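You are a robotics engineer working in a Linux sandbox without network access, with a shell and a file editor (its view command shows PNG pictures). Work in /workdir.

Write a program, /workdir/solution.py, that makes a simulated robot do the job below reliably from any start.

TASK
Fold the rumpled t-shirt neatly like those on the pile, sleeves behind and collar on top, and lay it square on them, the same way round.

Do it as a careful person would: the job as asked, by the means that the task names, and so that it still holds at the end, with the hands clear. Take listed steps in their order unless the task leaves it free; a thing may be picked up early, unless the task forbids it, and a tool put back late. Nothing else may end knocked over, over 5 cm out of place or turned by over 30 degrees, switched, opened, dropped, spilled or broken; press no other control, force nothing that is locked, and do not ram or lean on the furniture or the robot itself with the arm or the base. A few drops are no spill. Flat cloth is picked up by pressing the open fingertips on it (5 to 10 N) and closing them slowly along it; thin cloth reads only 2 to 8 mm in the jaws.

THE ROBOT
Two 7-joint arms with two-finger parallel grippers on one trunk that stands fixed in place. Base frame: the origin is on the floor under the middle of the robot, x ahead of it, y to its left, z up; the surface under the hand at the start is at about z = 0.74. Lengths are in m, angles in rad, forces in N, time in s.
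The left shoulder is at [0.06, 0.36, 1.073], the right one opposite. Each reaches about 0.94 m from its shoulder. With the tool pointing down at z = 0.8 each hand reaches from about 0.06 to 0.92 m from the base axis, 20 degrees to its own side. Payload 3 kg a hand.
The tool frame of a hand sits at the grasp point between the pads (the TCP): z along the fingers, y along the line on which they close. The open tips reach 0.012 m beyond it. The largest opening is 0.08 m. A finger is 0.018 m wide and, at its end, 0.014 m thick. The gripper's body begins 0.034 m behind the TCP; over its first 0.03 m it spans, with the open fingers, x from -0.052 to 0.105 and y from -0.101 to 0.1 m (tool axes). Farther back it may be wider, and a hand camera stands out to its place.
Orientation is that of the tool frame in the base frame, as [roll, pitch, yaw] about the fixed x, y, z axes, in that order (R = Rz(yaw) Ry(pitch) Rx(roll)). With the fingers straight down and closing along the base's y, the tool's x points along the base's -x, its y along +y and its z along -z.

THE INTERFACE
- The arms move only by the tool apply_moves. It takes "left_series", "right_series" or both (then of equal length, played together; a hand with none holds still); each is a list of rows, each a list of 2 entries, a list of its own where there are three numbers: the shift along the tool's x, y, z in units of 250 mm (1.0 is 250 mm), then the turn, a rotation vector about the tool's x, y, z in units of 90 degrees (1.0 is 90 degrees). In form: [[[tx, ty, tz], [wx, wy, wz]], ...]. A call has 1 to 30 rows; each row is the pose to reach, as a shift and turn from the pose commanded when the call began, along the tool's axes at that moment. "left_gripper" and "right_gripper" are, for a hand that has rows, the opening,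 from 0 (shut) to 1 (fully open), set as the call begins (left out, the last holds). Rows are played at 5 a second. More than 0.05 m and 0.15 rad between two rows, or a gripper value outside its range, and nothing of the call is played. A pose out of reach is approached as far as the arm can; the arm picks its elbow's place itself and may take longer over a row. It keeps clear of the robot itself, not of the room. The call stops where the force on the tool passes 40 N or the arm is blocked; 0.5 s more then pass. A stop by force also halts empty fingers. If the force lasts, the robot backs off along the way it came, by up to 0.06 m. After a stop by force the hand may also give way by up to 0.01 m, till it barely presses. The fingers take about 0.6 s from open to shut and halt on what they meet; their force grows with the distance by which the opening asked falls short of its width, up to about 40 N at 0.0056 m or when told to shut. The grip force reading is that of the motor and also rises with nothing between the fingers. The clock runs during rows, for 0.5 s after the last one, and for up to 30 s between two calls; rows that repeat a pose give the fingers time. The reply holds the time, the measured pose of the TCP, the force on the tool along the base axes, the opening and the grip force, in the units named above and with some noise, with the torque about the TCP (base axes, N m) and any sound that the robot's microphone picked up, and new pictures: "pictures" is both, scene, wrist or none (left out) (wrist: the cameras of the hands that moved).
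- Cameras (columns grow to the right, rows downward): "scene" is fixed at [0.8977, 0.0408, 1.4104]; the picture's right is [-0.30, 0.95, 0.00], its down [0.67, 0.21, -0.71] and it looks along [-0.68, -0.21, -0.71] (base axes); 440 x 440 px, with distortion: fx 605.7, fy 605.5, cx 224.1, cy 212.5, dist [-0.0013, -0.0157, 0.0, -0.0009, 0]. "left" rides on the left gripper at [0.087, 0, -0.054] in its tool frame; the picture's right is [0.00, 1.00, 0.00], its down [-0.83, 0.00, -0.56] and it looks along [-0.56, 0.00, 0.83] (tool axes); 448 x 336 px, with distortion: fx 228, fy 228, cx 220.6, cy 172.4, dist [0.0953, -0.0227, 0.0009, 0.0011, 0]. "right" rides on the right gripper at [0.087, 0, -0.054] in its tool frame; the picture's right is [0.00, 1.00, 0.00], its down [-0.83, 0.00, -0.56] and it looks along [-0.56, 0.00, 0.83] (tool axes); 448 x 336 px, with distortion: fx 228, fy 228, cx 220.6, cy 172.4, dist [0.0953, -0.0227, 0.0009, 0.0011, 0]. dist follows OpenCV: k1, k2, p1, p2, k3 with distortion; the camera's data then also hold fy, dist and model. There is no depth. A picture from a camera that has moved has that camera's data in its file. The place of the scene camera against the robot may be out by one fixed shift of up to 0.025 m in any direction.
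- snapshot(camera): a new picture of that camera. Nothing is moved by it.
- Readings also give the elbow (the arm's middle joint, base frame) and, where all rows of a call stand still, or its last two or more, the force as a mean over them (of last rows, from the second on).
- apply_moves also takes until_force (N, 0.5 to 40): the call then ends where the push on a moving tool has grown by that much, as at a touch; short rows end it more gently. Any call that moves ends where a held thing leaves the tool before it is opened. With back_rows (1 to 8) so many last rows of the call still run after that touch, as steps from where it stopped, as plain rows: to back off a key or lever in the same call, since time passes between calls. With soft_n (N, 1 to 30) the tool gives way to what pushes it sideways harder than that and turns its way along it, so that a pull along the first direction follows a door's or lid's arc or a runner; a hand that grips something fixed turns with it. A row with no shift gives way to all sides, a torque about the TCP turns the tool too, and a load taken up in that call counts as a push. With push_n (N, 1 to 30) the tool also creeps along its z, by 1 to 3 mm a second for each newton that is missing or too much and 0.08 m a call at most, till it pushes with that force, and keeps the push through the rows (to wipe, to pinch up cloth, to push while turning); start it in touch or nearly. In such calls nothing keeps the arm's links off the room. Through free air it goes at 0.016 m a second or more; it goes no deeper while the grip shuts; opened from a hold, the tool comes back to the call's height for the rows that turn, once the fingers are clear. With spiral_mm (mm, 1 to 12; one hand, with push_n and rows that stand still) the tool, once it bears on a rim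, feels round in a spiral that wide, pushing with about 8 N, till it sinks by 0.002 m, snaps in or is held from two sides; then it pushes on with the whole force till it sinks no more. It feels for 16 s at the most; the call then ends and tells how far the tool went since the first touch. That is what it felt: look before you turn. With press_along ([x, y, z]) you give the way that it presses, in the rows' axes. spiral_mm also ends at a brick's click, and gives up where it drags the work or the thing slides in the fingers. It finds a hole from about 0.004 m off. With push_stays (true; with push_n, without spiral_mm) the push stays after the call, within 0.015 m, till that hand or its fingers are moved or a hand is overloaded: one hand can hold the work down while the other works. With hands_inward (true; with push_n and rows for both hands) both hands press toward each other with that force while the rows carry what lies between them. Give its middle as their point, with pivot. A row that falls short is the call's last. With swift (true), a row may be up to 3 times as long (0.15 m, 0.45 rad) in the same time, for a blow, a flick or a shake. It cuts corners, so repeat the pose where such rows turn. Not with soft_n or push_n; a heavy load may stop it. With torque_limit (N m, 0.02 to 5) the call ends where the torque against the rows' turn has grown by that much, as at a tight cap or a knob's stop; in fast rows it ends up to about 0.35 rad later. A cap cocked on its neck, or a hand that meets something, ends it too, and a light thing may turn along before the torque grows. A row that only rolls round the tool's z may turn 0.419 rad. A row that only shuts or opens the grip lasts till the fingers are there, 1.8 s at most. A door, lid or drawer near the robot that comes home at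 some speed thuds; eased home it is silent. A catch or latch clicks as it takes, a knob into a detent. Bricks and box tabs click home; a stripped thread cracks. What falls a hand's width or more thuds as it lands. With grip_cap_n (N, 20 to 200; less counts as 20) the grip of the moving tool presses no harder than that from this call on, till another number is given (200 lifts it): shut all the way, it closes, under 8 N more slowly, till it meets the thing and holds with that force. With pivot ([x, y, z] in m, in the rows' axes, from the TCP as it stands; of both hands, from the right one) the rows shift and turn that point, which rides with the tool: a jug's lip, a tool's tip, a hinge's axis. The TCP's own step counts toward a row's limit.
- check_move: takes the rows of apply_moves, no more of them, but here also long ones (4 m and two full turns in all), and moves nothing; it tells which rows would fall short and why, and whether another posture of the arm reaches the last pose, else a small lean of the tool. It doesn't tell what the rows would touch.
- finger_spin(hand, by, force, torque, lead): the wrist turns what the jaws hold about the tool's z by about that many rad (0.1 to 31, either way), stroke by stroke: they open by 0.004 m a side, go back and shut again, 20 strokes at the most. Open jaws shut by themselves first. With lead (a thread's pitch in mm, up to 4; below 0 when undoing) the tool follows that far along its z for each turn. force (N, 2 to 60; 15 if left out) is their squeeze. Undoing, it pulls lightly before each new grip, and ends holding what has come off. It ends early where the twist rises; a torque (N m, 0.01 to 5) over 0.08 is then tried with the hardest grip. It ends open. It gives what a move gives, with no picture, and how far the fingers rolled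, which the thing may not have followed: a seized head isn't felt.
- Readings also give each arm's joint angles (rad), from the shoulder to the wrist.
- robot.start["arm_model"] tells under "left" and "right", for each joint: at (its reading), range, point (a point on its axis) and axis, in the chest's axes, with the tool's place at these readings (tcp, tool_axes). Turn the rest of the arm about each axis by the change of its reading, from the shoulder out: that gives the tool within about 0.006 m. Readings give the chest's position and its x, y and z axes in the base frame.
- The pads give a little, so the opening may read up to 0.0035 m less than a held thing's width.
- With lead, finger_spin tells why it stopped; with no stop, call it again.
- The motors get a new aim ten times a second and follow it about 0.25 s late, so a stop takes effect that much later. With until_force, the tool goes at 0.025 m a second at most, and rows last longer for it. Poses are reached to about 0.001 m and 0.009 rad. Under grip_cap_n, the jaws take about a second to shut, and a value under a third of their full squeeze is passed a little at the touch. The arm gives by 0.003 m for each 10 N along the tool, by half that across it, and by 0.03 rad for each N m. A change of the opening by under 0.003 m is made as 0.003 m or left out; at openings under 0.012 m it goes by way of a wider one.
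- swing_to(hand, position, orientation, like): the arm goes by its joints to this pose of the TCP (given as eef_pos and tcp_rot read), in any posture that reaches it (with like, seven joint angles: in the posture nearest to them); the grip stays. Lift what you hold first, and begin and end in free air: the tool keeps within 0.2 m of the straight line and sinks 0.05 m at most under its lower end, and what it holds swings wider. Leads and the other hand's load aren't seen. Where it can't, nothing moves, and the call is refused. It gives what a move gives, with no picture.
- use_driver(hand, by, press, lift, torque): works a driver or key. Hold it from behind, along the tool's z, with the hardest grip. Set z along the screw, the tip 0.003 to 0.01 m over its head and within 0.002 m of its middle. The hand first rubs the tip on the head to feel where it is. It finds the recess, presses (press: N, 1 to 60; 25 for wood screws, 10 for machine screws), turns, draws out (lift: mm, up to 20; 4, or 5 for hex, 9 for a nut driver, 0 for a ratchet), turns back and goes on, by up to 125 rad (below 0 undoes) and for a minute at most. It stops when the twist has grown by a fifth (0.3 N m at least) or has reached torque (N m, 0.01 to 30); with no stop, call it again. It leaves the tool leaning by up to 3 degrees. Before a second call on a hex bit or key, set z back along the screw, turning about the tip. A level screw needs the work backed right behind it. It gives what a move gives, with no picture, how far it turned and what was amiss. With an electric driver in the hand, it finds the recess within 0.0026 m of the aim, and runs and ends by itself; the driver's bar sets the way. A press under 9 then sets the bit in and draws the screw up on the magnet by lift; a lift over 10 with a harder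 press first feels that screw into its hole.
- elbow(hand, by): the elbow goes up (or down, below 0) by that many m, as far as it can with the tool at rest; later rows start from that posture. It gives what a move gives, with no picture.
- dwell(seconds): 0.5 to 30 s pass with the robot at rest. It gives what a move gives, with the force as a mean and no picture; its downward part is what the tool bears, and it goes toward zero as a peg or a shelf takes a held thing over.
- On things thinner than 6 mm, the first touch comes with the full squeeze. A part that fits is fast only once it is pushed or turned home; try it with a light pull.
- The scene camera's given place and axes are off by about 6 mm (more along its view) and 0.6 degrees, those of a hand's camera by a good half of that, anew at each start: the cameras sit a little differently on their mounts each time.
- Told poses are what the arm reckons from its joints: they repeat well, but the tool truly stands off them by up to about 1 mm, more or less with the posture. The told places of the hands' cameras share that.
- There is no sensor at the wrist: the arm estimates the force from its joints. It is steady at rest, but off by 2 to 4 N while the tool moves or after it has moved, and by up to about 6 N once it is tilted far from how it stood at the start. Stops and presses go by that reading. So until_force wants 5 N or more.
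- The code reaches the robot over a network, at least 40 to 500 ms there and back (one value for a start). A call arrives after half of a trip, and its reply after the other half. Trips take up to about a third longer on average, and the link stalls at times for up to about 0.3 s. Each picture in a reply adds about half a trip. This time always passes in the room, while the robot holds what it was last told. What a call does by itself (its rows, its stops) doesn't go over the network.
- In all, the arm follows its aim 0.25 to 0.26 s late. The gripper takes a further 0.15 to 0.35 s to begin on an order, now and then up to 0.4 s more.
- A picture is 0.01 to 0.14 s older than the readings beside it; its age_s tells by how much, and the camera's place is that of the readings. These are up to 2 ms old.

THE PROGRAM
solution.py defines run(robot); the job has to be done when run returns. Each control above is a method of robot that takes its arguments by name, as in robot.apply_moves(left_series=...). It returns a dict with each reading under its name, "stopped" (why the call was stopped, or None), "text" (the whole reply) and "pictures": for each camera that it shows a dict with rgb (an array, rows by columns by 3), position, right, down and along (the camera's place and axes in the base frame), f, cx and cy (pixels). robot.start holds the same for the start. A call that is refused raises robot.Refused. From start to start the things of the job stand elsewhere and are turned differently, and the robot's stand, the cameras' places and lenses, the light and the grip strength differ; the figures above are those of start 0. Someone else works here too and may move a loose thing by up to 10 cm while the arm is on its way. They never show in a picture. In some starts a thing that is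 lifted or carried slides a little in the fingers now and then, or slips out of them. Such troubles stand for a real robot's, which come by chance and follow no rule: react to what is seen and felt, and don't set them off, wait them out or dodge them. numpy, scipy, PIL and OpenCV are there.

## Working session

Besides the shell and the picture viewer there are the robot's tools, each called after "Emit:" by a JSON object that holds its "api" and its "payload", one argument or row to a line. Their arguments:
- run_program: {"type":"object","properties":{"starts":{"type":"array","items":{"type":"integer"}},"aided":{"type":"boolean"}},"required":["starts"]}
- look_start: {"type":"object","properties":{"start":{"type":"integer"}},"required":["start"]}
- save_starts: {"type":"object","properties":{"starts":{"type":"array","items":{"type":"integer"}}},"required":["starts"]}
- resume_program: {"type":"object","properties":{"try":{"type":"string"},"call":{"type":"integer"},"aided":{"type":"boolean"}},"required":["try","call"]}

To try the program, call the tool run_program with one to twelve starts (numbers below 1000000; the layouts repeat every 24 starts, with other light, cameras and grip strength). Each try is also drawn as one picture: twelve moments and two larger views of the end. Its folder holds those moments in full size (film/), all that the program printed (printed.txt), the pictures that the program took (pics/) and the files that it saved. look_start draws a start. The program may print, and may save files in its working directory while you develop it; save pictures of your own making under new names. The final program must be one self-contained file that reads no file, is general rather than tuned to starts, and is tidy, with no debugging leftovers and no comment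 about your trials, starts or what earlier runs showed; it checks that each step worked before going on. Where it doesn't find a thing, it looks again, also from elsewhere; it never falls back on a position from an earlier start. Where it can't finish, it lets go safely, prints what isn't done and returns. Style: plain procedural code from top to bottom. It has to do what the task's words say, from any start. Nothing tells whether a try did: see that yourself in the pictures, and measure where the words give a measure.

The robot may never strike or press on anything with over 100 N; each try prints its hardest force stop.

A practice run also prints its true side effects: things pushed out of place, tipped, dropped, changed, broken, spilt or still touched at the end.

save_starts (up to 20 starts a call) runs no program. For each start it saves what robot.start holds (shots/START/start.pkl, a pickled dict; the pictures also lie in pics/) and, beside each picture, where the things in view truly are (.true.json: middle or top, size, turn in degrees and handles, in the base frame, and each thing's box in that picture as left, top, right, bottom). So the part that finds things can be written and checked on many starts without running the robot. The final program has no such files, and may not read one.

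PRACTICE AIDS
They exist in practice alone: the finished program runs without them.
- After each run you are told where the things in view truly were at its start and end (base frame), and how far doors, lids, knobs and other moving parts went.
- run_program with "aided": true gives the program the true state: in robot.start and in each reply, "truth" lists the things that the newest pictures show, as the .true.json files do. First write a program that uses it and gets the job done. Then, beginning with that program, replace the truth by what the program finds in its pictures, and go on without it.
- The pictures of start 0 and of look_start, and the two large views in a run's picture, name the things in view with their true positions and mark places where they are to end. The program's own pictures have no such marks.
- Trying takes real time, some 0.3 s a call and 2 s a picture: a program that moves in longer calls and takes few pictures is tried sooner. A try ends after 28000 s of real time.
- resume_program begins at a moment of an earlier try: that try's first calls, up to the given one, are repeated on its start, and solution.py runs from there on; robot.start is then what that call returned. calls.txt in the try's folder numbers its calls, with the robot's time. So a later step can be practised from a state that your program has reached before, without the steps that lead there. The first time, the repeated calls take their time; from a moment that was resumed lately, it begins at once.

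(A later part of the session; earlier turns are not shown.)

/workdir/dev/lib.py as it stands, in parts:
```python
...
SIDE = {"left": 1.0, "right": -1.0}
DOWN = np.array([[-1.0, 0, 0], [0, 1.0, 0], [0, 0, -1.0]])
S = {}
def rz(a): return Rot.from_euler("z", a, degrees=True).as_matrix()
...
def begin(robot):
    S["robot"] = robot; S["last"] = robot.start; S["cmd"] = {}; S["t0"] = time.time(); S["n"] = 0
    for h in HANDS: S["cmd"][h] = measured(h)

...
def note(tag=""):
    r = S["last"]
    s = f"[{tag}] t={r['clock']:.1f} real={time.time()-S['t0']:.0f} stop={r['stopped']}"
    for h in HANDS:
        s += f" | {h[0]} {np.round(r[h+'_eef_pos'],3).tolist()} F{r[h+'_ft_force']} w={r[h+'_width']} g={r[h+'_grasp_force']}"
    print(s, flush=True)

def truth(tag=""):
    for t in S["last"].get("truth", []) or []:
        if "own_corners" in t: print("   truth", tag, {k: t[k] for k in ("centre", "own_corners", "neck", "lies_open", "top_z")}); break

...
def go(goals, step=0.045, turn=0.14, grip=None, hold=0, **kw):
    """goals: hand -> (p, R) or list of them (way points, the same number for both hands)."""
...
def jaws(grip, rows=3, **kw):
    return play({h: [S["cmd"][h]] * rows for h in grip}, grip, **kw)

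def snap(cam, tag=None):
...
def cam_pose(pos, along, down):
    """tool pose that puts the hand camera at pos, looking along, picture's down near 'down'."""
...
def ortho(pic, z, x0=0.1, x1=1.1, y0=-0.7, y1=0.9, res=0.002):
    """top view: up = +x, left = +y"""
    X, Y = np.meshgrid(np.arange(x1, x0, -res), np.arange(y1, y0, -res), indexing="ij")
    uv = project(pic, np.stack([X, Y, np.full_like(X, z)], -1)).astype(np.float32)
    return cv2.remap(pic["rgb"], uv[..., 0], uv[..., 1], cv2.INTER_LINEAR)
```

Emit:
{"api": "run_program", "payload": {
  "starts": [8],
  "aided": true
}}

```text
start 8: the program ran to its end; ended at 21 s after 16 calls; force stops 0; side effects: party tee is still touched; picture: runs/005_start8/film.png
truly, at the start (base frame, m): teal t-shirt middle [0.534, 0.105, 0.77], its own corners (two of the hem, then the upper outer ends) [[0.499, 0.116, 0.741], [0.507, 0.174, 0.742], [0.489, 0.136, 0.763], [0.568, 0.105, 0.741]], the middle of its top edge [0.566, 0.169, 0.742], 21% lying open; folded teal t-shirt middle [0.437, -0.292, 0.792], turned -90.0 degrees; folded teal t-shirt middle [0.45, -0.293, 0.771], turned -89.0 degrees; folded teal t-shirt middle [0.441, -0.29, 0.75], turned -91.0 degrees
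truly, at the end (base frame, m): teal t-shirt middle [0.537, 0.101, 1.294], its own corners (two of the hem, then the upper outer ends) [[0.499, 0.103, 1.136], [0.49, 0.143, 1.283], [0.484, 0.129, 1.32], [0.545, 0.099, 1.219]], the middle of its top edge [0.552, 0.138, 1.278], 12% lying open; folded teal t-shirt middle [0.437, -0.292, 0.792], turned -90.0 degrees; folded teal t-shirt middle [0.45, -0.293, 0.771], turned -89.0 degrees; folded teal t-shirt middle [0.441, -0.29, 0.75], turned -91.0 degrees
rasp_force: 0.0
left_joint angles: [0.321, 0.539, 0.15, 2.231, -0.201, 0.387, -0.152]
left_elbow: [0.2769, 0.2751, 1.3022]
right_eef_pos: [0.3989, -0.3987, 1.1006]
right_tcp_rot: [-3.142, -0.002, 3.14]
right_ft_force: [-1.4, -0.2, 1.3]
right_torque: [0.01, -0.33, 0.01]
right_width: 0.08
right_grasp_force: 0.1
right_joint angles: [-0.03, -0.679, -0.073, 2.621, -0.049, 1.203, -0.068]
right_elbow: [-0.0749, -0.3621, 1.371]
left joints allow a turn about the tool's z of: [4.014, -3.142]
chest position: [-0.0003, 0.0002, 1.0731]
chest axes: [[1.0, 0.0, 0.0002], [0.0, 1.0, 0.0], [-0.0002, 0.0, 1.0]]
stopped in row 9 (left hand): the force on the tool changed by as much as was asked; the commanded pose now lies on the row's line, as far along as the tool got
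[shut] t=15.0 real=114 stop=None | l [0.532, 0.106, 0.769] F[-1.2, 1.3, 3.4] w=0.0115 g=33.6 | r [0.399, -0.399, 1.101] F[-1.0, -0.1, 1.3] w=0.08 g=0.1
clock: 15.0
left_eef_pos: [0.532, 0.106, 0.7693]
left_tcp_rot: [-3.14, -0.003, 2.349]
left_ft_force: [-1.2, 1.3, 3.4]
left_mean force: [-0.69, 0.97, 4.05]
left_torque: [0.02, -0.21, -0.13]
left_width: 0.0115
left_grasp_force: 33.6
left_joint angles: [0.319, 0.539, 0.15, 2.231, -0.202, 0.387, -0.155]
left_elbow: [0.2769, 0.2751, 1.3022]
right_eef_pos: [0.399, -0.3988, 1.1006]
right_tcp_rot: [-3.142, -0.002, 3.14]
right_ft_force: [-1.0, -0.1, 1.3]
right_mean force: [-1.16, -0.25, 1.22]
right_torque: [0.0, -0.34, 0.05]
right_width: 0.08
right_grasp_force: 0.1
right_joint angles: [-0.03, -0.679, -0.073, 2.621, -0.049, 1.203, -0.068]
right_elbow: [-0.0749, -0.3621, 1.371]
left joints allow a turn about the tool's z of: [4.014, -3.142]
chest position: [-0.0002, 0.0002, 1.0731]
chest axes: [[1.0, 0.0, 0.0001], [0.0, 1.0, 0.0], [-0.0001, 0.0, 1.0]]
[lifted] t=18.3 real=146 stop=None | l [0.532, 0.106, 1.348] F[0.0, 0.4, -0.6] w=0.0115 g=32.9 | r [0.5, -0.25, 1.092] F[-3.4, 1.8, -0.2] w=0.08 g=0.0
   truth  {'centre': [0.538, 0.101, 1.293], 'own_corners': [[0.5, 0.107, 1.137], [0.49, 0.144, 1.283], [0.484, 0.13, 1.32], [0.545, 0.099, 1.218]], 'neck': [0.552, 0.139, 1.277], 'lies_open': 0.12, 'top_z': 1.37}
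[dwell] t=21.3 real=168 stop=None | l [0.532, 0.105, 1.349] F[-0.3, 0.6, -0.7] w=0.0115 g=33.3 | r [0.499, -0.25, 1.092] F[-2.4, 2.1, 0.1] w=0.08 g=0.1
   truth  {'centre': [0.537, 0.101, 1.294], 'own_corners': [[0.499, 0.103, 1.136], [0.49, 0.143, 1.283], [0.484, 0.129, 1.32], [0.545, 0.099, 1.219]], 'neck': [0.552, 0.138, 1.278], 'lies_open': 0.12, 'top_z': 1.371}
```

```bash
cd /workdir; grep -E '^\[|OFF' runs/005_start8/printed.txt; cat > dev/mont.py <<'EOF'
import sys, cv2, numpy as np, os
def mont(files, out, cols=3, h=336):
    ims=[]
    for f in files:
        im=cv2.imread(f) if isinstance(f,str) else f
        im=cv2.resize(im,(int(im.shape[1]*h/im.shape[0]),h),interpolation=cv2.INTER_AREA)
        if isinstance(f,str): cv2.putText(im,os.path.basename(f)[:-4],(3,14),0,0.5,(0,0,255),1)
        ims.append(im)
    w=max(i.shape[1] for i in ims)
    ims=[np.pad(i,((0,0),(0,w-i.shape[1]),(0,0))) for i in ims]
    while len(ims)%cols: ims.append(np.zeros_like(ims[0]))
    cv2.imwrite(out,np.vstack([np.hstack(ims[i:i+cols]) for i in range(0,len(ims),cols)]))
if __name__=="__main__":
    mont(sys.argv[3:],'/workdir/tmp/m.png',int(sys.argv[1]),int(sys.argv[2]))
EOF
python3 dev/mont.py 3 336 runs/005_start8/[a-e]_*.png
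```

```text
[start] t=0.0 real=0 stop=None | l [0.502, 0.374, 1.104] F[0.0, 0.0, 0.0] w=0.08 g=0.1 | r [0.637, -0.14, 1.039] F[0.0, 0.0, 0.0] w=0.08 g=0.0
   OFF left [0.542 0.3   1.356] [0.54  0.302 1.347] 0.024 
   OFF right [ 0.542 -0.25   1.356] [ 0.547 -0.244  1.336] 0.04 
[survey] t=2.5 real=2 stop=None | l [0.54, 0.302, 1.347] F[-2.2, 2.3, -0.1] w=0.08 g=0.1 | r [0.547, -0.244, 1.336] F[-0.9, 2.3, -0.4] w=0.08 g=0.1
[dwell] t=4.1 real=3 stop=None | l [0.54, 0.303, 1.347] F[-1.5, 1.9, 0.2] w=0.08 g=0.1 | r [0.546, -0.243, 1.336] F[-0.6, 3.2, 0.0] w=0.08 g=0.1
[snap] t=4.1 real=4 stop=None | l [0.54, 0.303, 1.347] F[-1.5, 1.9, 0.2] w=0.08 g=0.1 | r [0.546, -0.243, 1.336] F[-0.6, 3.2, 0.0] w=0.08 g=0.1
[snap] t=4.1 real=5 stop=None | l [0.54, 0.303, 1.347] F[-1.5, 1.9, 0.2] w=0.08 g=0.1 | r [0.546, -0.243, 1.336] F[-0.6, 3.2, 0.0] w=0.08 g=0.1
[above] t=7.5 real=8 stop=None | l [0.532, 0.106, 0.949] F[-0.9, 0.8, 1.5] w=0.08 g=0.0 | r [0.399, -0.399, 1.1] F[-0.4, 1.1, 0.3] w=0.08 g=0.0
[near] t=9.0 real=16 stop=None | l [0.532, 0.106, 0.799] F[0.8, 1.4, 0.6] w=0.08 g=0.0 | r [0.399, -0.399, 1.101] F[-2.7, 0.5, 0.1] w=0.08 g=0.0
[touch] t=11.4 real=49 stop=stopped in row 9 (left hand): the force on the tool changed by as much as was asked; the commanded pose now lies on the row's line, as far along as the tool got | l [0.532, 0.106, 0.769] F[-0.3, 1.9, 4.9] w=0.08 g=0.0 | r [0.399, -0.399, 1.101] F[-1.4, -0.2, 1.3] w=0.08 g=0.1
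[shut] t=15.0 real=114 stop=None | l [0.532, 0.106, 0.769] F[-1.2, 1.3, 3.4] w=0.0115 g=33.6 | r [0.399, -0.399, 1.101] F[-1.0, -0.1, 1.3] w=0.08 g=0.1
[lifted] t=18.3 real=146 stop=None | l [0.532, 0.106, 1.348] F[0.0, 0.4, -0.6] w=0.0115 g=32.9 | r [0.5, -0.25, 1.092] F[-3.4, 1.8, -0.2] w=0.08 g=0.0
[dwell] t=21.3 real=168 stop=None | l [0.532, 0.105, 1.349] F[-0.3, 0.6, -0.7] w=0.0115 g=33.3 | r [0.499, -0.25, 1.092] F[-2.4, 2.1, 0.1] w=0.08 g=0.1
```

View /workdir/tmp/m.png

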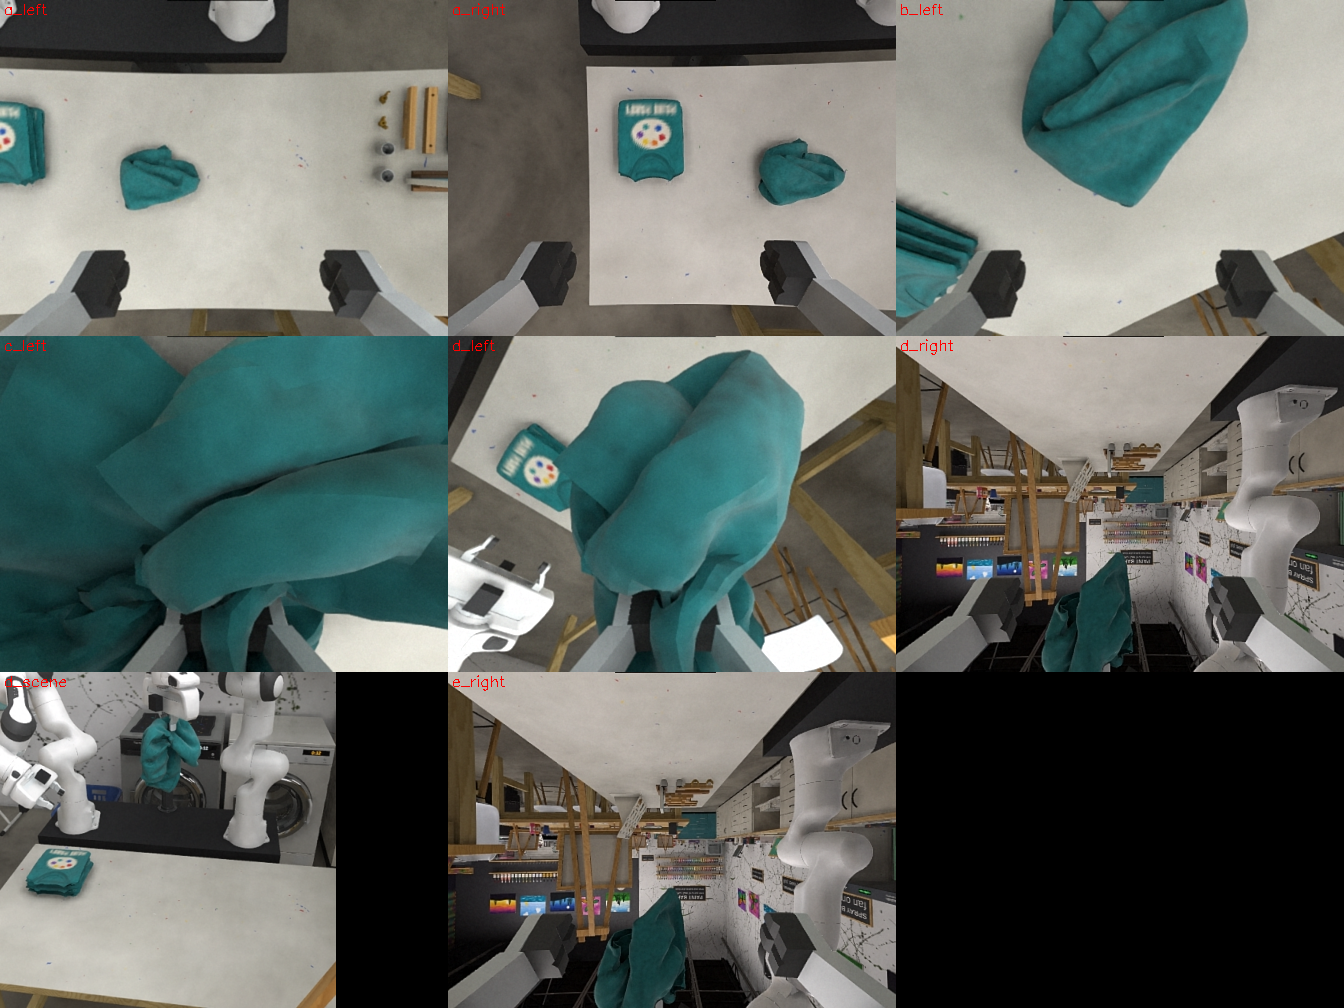

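View /workdir/runs/005_start8/film.png

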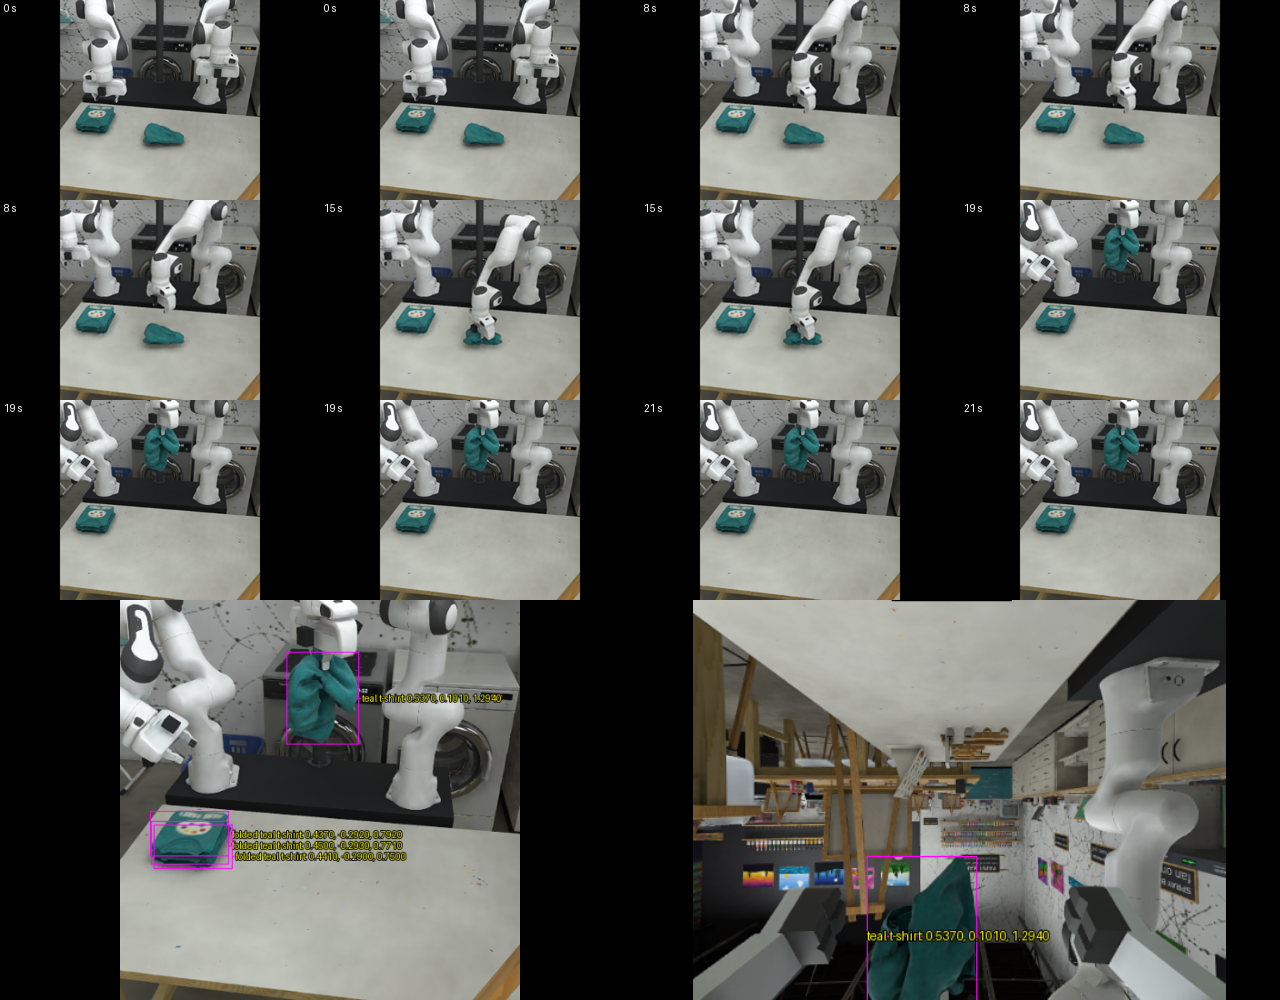

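```bash
cd /workdir; python3 - <<'EOF'
import sys; sys.path.insert(0,'dev')
from lib import *
a=pickle.load(open('runs/005_start8/a_left.pkl','rb'))['pic']; b=pickle.load(open('runs/005_start8/a_right.pkl','rb'))['pic']
A=ortho(a,0.74,0.1,1.1,-0.7,1.1); B=ortho(b,0.74,0.1,1.1,-0.7,1.1)
M=np.where(np.arange(A.shape[1])[None,:,None]<520,A,B).copy()
for x in np.arange(0.1,1.1,0.1): cv2.putText(M,f'{x:.1f}',(0,int((1.1-x)/0.002)),0,0.4,(255,0,0),1)
for y in np.arange(-0.7,1.1,0.1): cv2.putText(M,f'|{y:.1f}',(int((1.1-y)/0.002),495),0,0.4,(255,0,0),1)
p=cv2.imread('shots/18/pics/000_right.png')[0:220,0:260]; p=cv2.resize(p,None,fx=2.2,fy=2.2,interpolation=cv2.INTER_CUBIC)
q=cv2.imread('shots/25/pics/000_right.png')[80:240,280:448]; q=cv2.resize(q,(508,484),interpolation=cv2.INTER_CUBIC)
r=np.hstack([p,q]); r=cv2.resize(r,(900,int(r.shape[0]*900/r.shape[1])))
cv2.imwrite('tmp/m.png',np.vstack([M[:,:900,::-1],r]))
EOF
```

```text
(no output)
```

View /workdir/tmp/m.png

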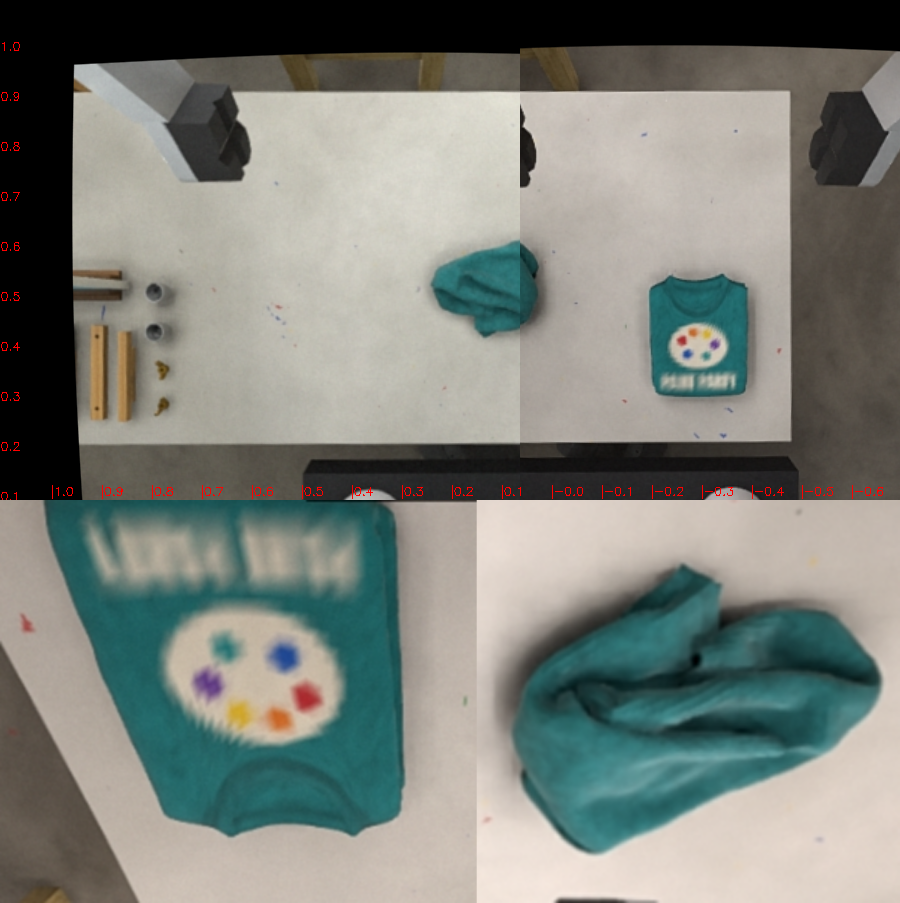

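```bash
cd /workdir; cat >> dev/lib.py <<'EOF'

def shirt():
    return [t for t in S["last"]["truth"] if "own_corners" in t][0]

def down_at(close_deg, hand):
    """fingers down, closing along that heading; camera as near to outward as can be"""
    best = None
    for a in (close_deg - 90, close_deg + 90):
        R = rz(a) @ DOWN
        s = R[:, 0] @ np.array([-0.5, SIDE[hand], 0])
        if best is None or s > best[0]: best = (s, R)
    return best[1]
EOF
cat > dev/e2.py <<'EOF'

def run(robot):
    begin(robot); note("start"); truth()
    go({"left": cam_pose([0.45, 0.2, 1.3], [0.2, -0.1, -1], [1, 0, 0]), "right": ([0.4, -0.35, 1.1], DOWN)}); snap("left")
    t = shirt(); c = np.array(t["centre"]); K = np.array(t["corners"]); print(K)
    v = {0.105: 0, 0.082: 1, 0.065: 2, 0.059: 3}[round(c[1], 3)]
    h = "left"
    if v == 1:
        p = np.array([c[0], c[1], t["top_z"] - 0.012]); R = down_at(20, h)
        go({h: [(p + [0, 0, 0.1], R), (p, R)]}, grip={h: 0.7}); note("at"); snap(h, "b")
        jaws({h: 0}, 1); note("shut")
    else:
        k = K[np.argmin(K[:, 0])] if v == 0 else K[np.argmax(K[:, 1])] if v == 2 else K[np.argmax(K[:, 0])]
        d = (c - k)[:2]; d /= np.linalg.norm(d)
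        p = np.array([*(k[:2] + d * 0.015), 0.775]); R = down_at(np.degrees(np.arctan2(d[1], d[0])) + 90, h)
        go({h: [(p + [0, 0, 0.1], R), (p, R)]}, grip={h: 0.6}); note("at"); snap(h, "b")
        go({h: (p - [0, 0, 0.03], R)}, step=0.005, until_force=5); note("touch")
        jaws({h: 0}, 2, push_n=6); note("shut")
    snap(h, "c")
    go({h: [([p[0], p[1], 0.95], None), ([0.48, 0.15, 1.42], None)], "right": [([0.4, -0.35, 1.1], DOWN), cam_pose([0.5, -0.35, 1.15], [0, 1, -0.15], [0, 0, -1])]}); note("lifted")
    snap("right", "d"); truth()
    go({h: [([0.5, -0.0, 1.25], None), ([0.55, 0.5, 0.8], None)], "right": [([0.4, -0.4, 1.1], None), cam_pose([0.45, 0.05, 1.3], [0.1, 0.2, -1], [1, 0, 0])]}); note("laid")
    snap("right", "e"); truth()
EOF
cat dev/lib.py dev/e2.py > solution.py
```

```text
(no output)
```

Emit:
{"api": "run_program", "payload": {
  "starts": [8,3,14,19],
  "aided": true
}}

```text
start 8: the program ran to its end; ended at 20 s after 11 calls; force stops 0; side effects: party tee is still touched; picture: runs/006_start8/film.png
truly, at the start (base frame, m): teal t-shirt middle [0.534, 0.105, 0.77], its own corners (two of the hem, then the upper outer ends) [[0.499, 0.116, 0.741], [0.507, 0.174, 0.742], [0.489, 0.136, 0.763], [0.568, 0.105, 0.741]], the middle of its top edge [0.566, 0.169, 0.742], 21% lying open; folded teal t-shirt middle [0.437, -0.292, 0.792], turned -90.0 degrees; folded teal t-shirt middle [0.45, -0.293, 0.771], turned -89.0 degrees; folded teal t-shirt middle [0.441, -0.29, 0.75], turned -91.0 degrees
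truly, at the end (base frame, m): teal t-shirt middle [0.545, 0.297, 0.759], its own corners (two of the hem, then the upper outer ends) [[0.578, 0.455, 0.756], [0.57, 0.432, 0.741], [0.569, 0.175, 0.741], [0.529, 0.227, 0.741]], the middle of its top edge [0.521, 0.132, 0.742], 36% lying open; notched back rail middle [0.36, 0.83, 0.753], turned 0.0 degrees
[start] t=0.0 real=0 stop=None | l [0.502, 0.374, 1.104] F[0.0, 0.0, 0.0] w=0.08 g=0.1 | r [0.637, -0.14, 1.039] F[0.0, 0.0, 0.0] w=0.08 g=0.0
   truth  {'centre': [0.534, 0.105, 0.77], 'own_corners': [[0.499, 0.116, 0.741], [0.507, 0.174, 0.742], [0.489, 0.136, 0.763], [0.568, 0.105, 0.741]], 'neck': [0.566, 0.169, 0.742], 'lies_open': 0.21, 'top_z': 0.818}
[[0.474 0.025 0.775]
 [0.615 0.047 0.79 ]
 [0.563 0.23  0.758]
 [0.429 0.134 0.742]]
[at] t=5.1 real=6 stop=None | l [0.443, 0.13, 0.775] F[0.0, 0.9, 0.6] w=0.048 g=0.0 | r [0.4, -0.349, 1.1] F[-0.8, 1.7, 0.3] w=0.08 g=0.0
[touch] t=7.2 real=19 stop=stopped in row 7 (left hand): the force on the tool changed by as much as was asked; the commanded pose now lies on the row's line, as far along as the tool got | l [0.444, 0.13, 0.756] F[0.1, 0.6, 2.4] w=0.048 g=0.0 | r [0.4, -0.349, 1.1] F[-1.3, 1.8, -1.0] w=0.08 g=0.1
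[shut] t=9.3 real=33 stop=None | l [0.444, 0.13, 0.755] F[1.4, 2.1, 6.0] w=0.0038 g=33.8 | r [0.4, -0.349, 1.1] F[-1.4, 1.7, -0.9] w=0.08 g=0.1
   OFF left [0.48 0.15 1.42] [0.484 0.149 1.418] 0.005 
[lifted] t=14.5 real=63 stop=None | l [0.484, 0.149, 1.418] F[-0.5, 1.4, 0.5] w=0.0038 g=34.1 | r [0.5, -0.263, 1.094] F[-7.4, 4.3, -0.9] w=0.08 g=0.2
   truth  {'centre': [0.509, 0.131, 1.207], 'own_corners': [[0.493, 0.167, 1.352], [0.517, 0.198, 1.281], [0.55, 0.154, 1.037], [0.493, 0.174, 1.059]], 'neck': [0.499, 0.118, 1.041], 'lies_open': 0.1, 'top_z': 1.432}
[laid] t=19.6 real=99 stop=None | l [0.547, 0.5, 0.8] F[-0.7, -0.4, 0.7] w=0.0038 g=33.8 | r [0.5, 0.068, 1.213] F[-0.8, 2.8, -0.6] w=0.08 g=0.1
   truth  {'centre': [0.545, 0.297, 0.759], 'own_corners': [[0.578, 0.455, 0.756], [0.57, 0.432, 0.741], [0.569, 0.175, 0.741], [0.529, 0.227, 0.741]], 'neck': [0.521, 0.132, 0.742], 'lies_open': 0.36, 'top_z': 0.814}

start 3: the program ran to its end; ended at 23 s after 10 calls; force stops 0; side effects: party tee is still touched; picture: runs/006_start3/film.png
truly, at the start (base frame, m): teal t-shirt middle [0.593, 0.082, 0.77], its own corners (two of the hem, then the upper outer ends) [[0.561, 0.1, 0.741], [0.581, 0.155, 0.742], [0.556, 0.122, 0.763], [0.626, 0.075, 0.741]], the middle of its top edge [0.638, 0.138, 0.743], 21% lying open; folded teal t-shirt middle [0.487, -0.342, 0.792], turned -90.0 degrees; folded teal t-shirt middle [0.5, -0.343, 0.771], turned -89.0 degrees; folded teal t-shirt middle [0.491, -0.34, 0.75], turned -91.0 degrees
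truly, at the end (base frame, m): teal t-shirt middle [0.553, 0.391, 0.76], its own corners (two of the hem, then the upper outer ends) [[0.54, 0.235, 0.743], [0.544, 0.269, 0.742], [0.493, 0.386, 0.741], [0.639, 0.271, 0.744]], the middle of its top edge [0.523, 0.404, 0.745], 30% lying open; notched back rail middle [0.41, 0.78, 0.753], turned 0.0 degrees; head rail middle [0.415, 0.84, 0.746], turned 0.0 degrees
[start] t=0.0 real=0 stop=None | l [0.556, 0.356, 1.034] F[0.0, 0.0, 0.0] w=0.0801 g=0.0 | r [0.564, -0.182, 1.025] F[0.0, 0.0, 0.0] w=0.0801 g=0.1
   truth  {'centre': [0.593, 0.082, 0.77], 'own_corners': [[0.561, 0.1, 0.741], [0.581, 0.155, 0.742], [0.556, 0.122, 0.763], [0.626, 0.075, 0.741]], 'neck': [0.638, 0.138, 0.743], 'lies_open': 0.21, 'top_z': 0.818}
[[0.518 0.016 0.775]
 [0.661 0.009 0.79 ]
 [0.647 0.198 0.758]
 [0.496 0.132 0.742]]
[at] t=6.3 real=7 stop=None | l [0.593, 0.082, 0.807] F[-1.6, -0.2, 1.6] w=0.056 g=0.1 | r [0.4, -0.349, 1.1] F[1.3, 1.0, -0.9] w=0.0801 g=0.1
[shut] t=9.6 real=29 stop=None | l [0.593, 0.082, 0.806] F[-2.0, 0.1, 0.7] w=0.0035 g=43.0 | r [0.4, -0.349, 1.1] F[1.2, 1.1, -1.0] w=0.0801 g=0.0
[lifted] t=15.4 real=62 stop=None | l [0.48, 0.15, 1.42] F[-2.7, -0.9, -1.5] w=0.0035 g=43.1 | r [0.5, -0.264, 1.095] F[-0.3, 0.7, -3.6] w=0.0801 g=0.0
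   truth  {'centre': [0.483, 0.143, 1.28], 'own_corners': [[0.494, 0.101, 1.142], [0.489, 0.148, 1.145], [0.441, 0.196, 1.209], [0.547, 0.114, 1.171]], 'neck': [0.455, 0.192, 1.262], 'lies_open': 0.14, 'top_z': 1.423}
[laid] t=22.1 real=103 stop=None | l [0.55, 0.5, 0.8] F[-2.6, 0.0, -0.5] w=0.0035 g=43.0 | r [0.5, 0.068, 1.213] F[-0.3, 0.3, -0.4] w=0.0801 g=0.1
   truth  {'centre': [0.553, 0.391, 0.76], 'own_corners': [[0.54, 0.235, 0.743], [0.544, 0.269, 0.742], [0.493, 0.386, 0.741], [0.639, 0.271, 0.744]], 'neck': [0.523, 0.404, 0.745], 'lies_open': 0.3, 'top_z': 0.804}

start 14: the program ran to its end; ended at 22 s after 11 calls; force stops 0; side effects: party tee is still touched; picture: runs/006_start14/film.png
truly, at the start (base frame, m): teal t-shirt middle [0.565, 0.065, 0.77], its own corners (two of the hem, then the upper outer ends) [[0.529, 0.072, 0.741], [0.531, 0.131, 0.742], [0.517, 0.092, 0.763], [0.599, 0.069, 0.741]], the middle of its top edge [0.59, 0.132, 0.743], 21% lying open; folded teal t-shirt middle [0.537, -0.392, 0.792], turned -90.0 degrees; folded teal t-shirt middle [0.55, -0.393, 0.771], turned -89.0 degrees; folded teal t-shirt middle [0.541, -0.39, 0.75], turned -91.0 degrees
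truly, at the end (base frame, m): teal t-shirt middle [0.546, 0.325, 0.758], its own corners (two of the hem, then the upper outer ends) [[0.535, 0.102, 0.742], [0.499, 0.164, 0.742], [0.524, 0.42, 0.741], [0.56, 0.255, 0.741]], the middle of its top edge [0.574, 0.448, 0.75], 35% lying open; notched back rail middle [0.46, 0.73, 0.753], turned 0.0 degrees; head rail middle [0.465, 0.79, 0.746], turned 0.0 degrees
[start] t=0.0 real=0 stop=None | l [0.608, 0.269, 1.001] F[0.0, 0.0, 0.0] w=0.08 g=0.1 | r [0.624, -0.216, 1.013] F[0.0, 0.0, 0.0] w=0.08 g=0.0
   truth  {'centre': [0.565, 0.065, 0.77], 'own_corners': [[0.529, 0.072, 0.741], [0.531, 0.131, 0.742], [0.517, 0.092, 0.763], [0.599, 0.069, 0.741]], 'neck': [0.59, 0.132, 0.743], 'lies_open': 0.21, 'top_z': 0.818}
[[ 0.515 -0.021  0.775]
 [ 0.653  0.017  0.79 ]
 [ 0.58   0.193  0.758]
 [ 0.458  0.083  0.742]]
[at] t=6.1 real=8 stop=None | l [0.579, 0.178, 0.776] F[-1.0, -0.6, 1.4] w=0.048 g=0.0 | r [0.4, -0.35, 1.1] F[-0.6, 0.8, -0.4] w=0.08 g=0.0
[touch] t=8.2 real=23 stop=stopped in row 6 (left hand): the force on the tool changed by as much as was asked; the commanded pose now lies on the row's line, as far along as the tool got | l [0.579, 0.178, 0.761] F[0.1, 0.1, 3.9] w=0.048 g=0.1 | r [0.4, -0.35, 1.1] F[-1.0, 0.9, -0.1] w=0.08 g=0.0
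[shut] t=10.7 real=41 stop=None | l [0.579, 0.178, 0.76] F[-3.3, 0.9, 5.3] w=0.0042 g=39.8 | r [0.4, -0.35, 1.1] F[-1.1, 0.9, -0.6] w=0.08 g=0.1
[lifted] t=16.0 real=73 stop=None | l [0.481, 0.151, 1.417] F[-0.4, 0.2, -1.0] w=0.0042 g=40.4 | r [0.5, -0.264, 1.096] F[-0.9, 5.1, 3.2] w=0.08 g=0.0
   truth  {'centre': [0.485, 0.117, 1.252], 'own_corners': [[0.492, 0.074, 1.042], [0.455, 0.124, 1.082], [0.447, 0.17, 1.303], [0.528, 0.157, 1.143]], 'neck': [0.489, 0.153, 1.375], 'lies_open': 0.12, 'top_z': 1.433}
[laid] t=21.8 real=113 stop=None | l [0.55, 0.499, 0.797] F[1.2, -0.5, -1.2] w=0.004 g=39.8 | r [0.5, 0.067, 1.213] F[-2.0, 1.8, 0.7] w=0.08 g=0.0
   truth  {'centre': [0.546, 0.325, 0.758], 'own_corners': [[0.535, 0.102, 0.742], [0.499, 0.164, 0.742], [0.524, 0.42, 0.741], [0.56, 0.255, 0.741]], 'neck': [0.574, 0.448, 0.75], 'lies_open': 0.35, 'top_z': 0.815}

start 19: the program ran to its end; ended at 23 s after 11 calls; force stops 0; side effects: party tee is still touched; picture: runs/006_start19/film.png
truly, at the start (base frame, m): teal t-shirt middle [0.566, 0.059, 0.77], its own corners (two of the hem, then the upper outer ends) [[0.539, 0.083, 0.741], [0.571, 0.133, 0.742], [0.539, 0.106, 0.763], [0.597, 0.045, 0.741]], the middle of its top edge [0.622, 0.103, 0.743], 21% lying open; folded teal t-shirt middle [0.537, -0.292, 0.792], turned -90.0 degrees; folded teal t-shirt middle [0.55, -0.293, 0.771], turned -89.0 degrees; folded teal t-shirt middle [0.541, -0.29, 0.75], turned -91.0 degrees
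truly, at the end (base frame, m): teal t-shirt middle [0.531, 0.33, 0.76], its own corners (two of the hem, then the upper outer ends) [[0.518, 0.119, 0.744], [0.485, 0.169, 0.741], [0.529, 0.429, 0.741], [0.538, 0.249, 0.741]], the middle of its top edge [0.559, 0.441, 0.752], 32% lying open; notched back rail middle [0.46, 0.83, 0.753], turned 0.0 degrees
[start] t=0.0 real=0 stop=None | l [0.545, 0.324, 1.107] F[0.0, 0.0, 0.0] w=0.08 g=0.1 | r [0.646, -0.183, 1.002] F[0.0, 0.0, 0.0] w=0.08 g=0.0
   truth  {'centre': [0.566, 0.059, 0.77], 'own_corners': [[0.539, 0.083, 0.741], [0.571, 0.133, 0.742], [0.539, 0.106, 0.763], [0.597, 0.045, 0.741]], 'neck': [0.622, 0.103, 0.743], 'lies_open': 0.21, 'top_z': 0.818}
[[ 0.616 -0.028  0.79 ]
 [ 0.645  0.161  0.759]
 [ 0.483  0.129  0.742]
 [ 0.479  0.011  0.775]]
[at] t=7.4 real=9 stop=None | l [0.636, 0.15, 0.775] F[0.4, -0.5, 0.5] w=0.048 g=0.1 | r [0.401, -0.349, 1.1] F[1.0, -0.8, 0.5] w=0.08 g=0.0
[touch] t=9.3 real=22 stop=stopped in row 5 (left hand): the force on the tool changed by as much as was asked; the commanded pose now lies on the row's line, as far along as the tool got | l [0.637, 0.149, 0.762] F[0.0, -0.7, 3.4] w=0.048 g=0.1 | r [0.401, -0.349, 1.1] F[1.1, -0.7, 0.5] w=0.08 g=0.2
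[shut] t=11.5 real=38 stop=None | l [0.637, 0.15, 0.76] F[0.4, 0.1, 5.7] w=0.004 g=31.9 | r [0.401, -0.349, 1.1] F[1.2, -0.6, 0.4] w=0.08 g=0.0
   OFF left [0.48 0.15 1.42] [0.477 0.149 1.416] 0.004 
[lifted] t=17.4 real=72 stop=None | l [0.477, 0.149, 1.416] F[1.3, -0.1, -1.7] w=0.004 g=32.1 | r [0.5, -0.263, 1.094] F[0.0, -2.4, -3.9] w=0.08 g=0.1
   truth  {'centre': [0.463, 0.123, 1.251], 'own_corners': [[0.464, 0.076, 1.041], [0.436, 0.13, 1.087], [0.454, 0.183, 1.295], [0.491, 0.158, 1.138]], 'neck': [0.485, 0.138, 1.355], 'lies_open': 0.11, 'top_z': 1.428}
[laid] t=23.0 real=109 stop=None | l [0.55, 0.5, 0.8] F[-0.1, -0.9, -1.4] w=0.004 g=31.4 | r [0.501, 0.067, 1.212] F[0.0, -0.8, -1.3] w=0.08 g=0.0
   truth  {'centre': [0.531, 0.33, 0.76], 'own_corners': [[0.518, 0.119, 0.744], [0.485, 0.169, 0.741], [0.529, 0.429, 0.741], [0.538, 0.249, 0.741]], 'neck': [0.559, 0.441, 0.752], 'lies_open': 0.32, 'top_z': 0.815}
```

```bash
cd /workdir; python3 dev/mont.py 4 300 runs/006_start8/[b-e].png runs/006_start3/[b-e].png runs/006_start14/[b-e].png runs/006_start19/[b-e].png
```

```text
(no output)
```

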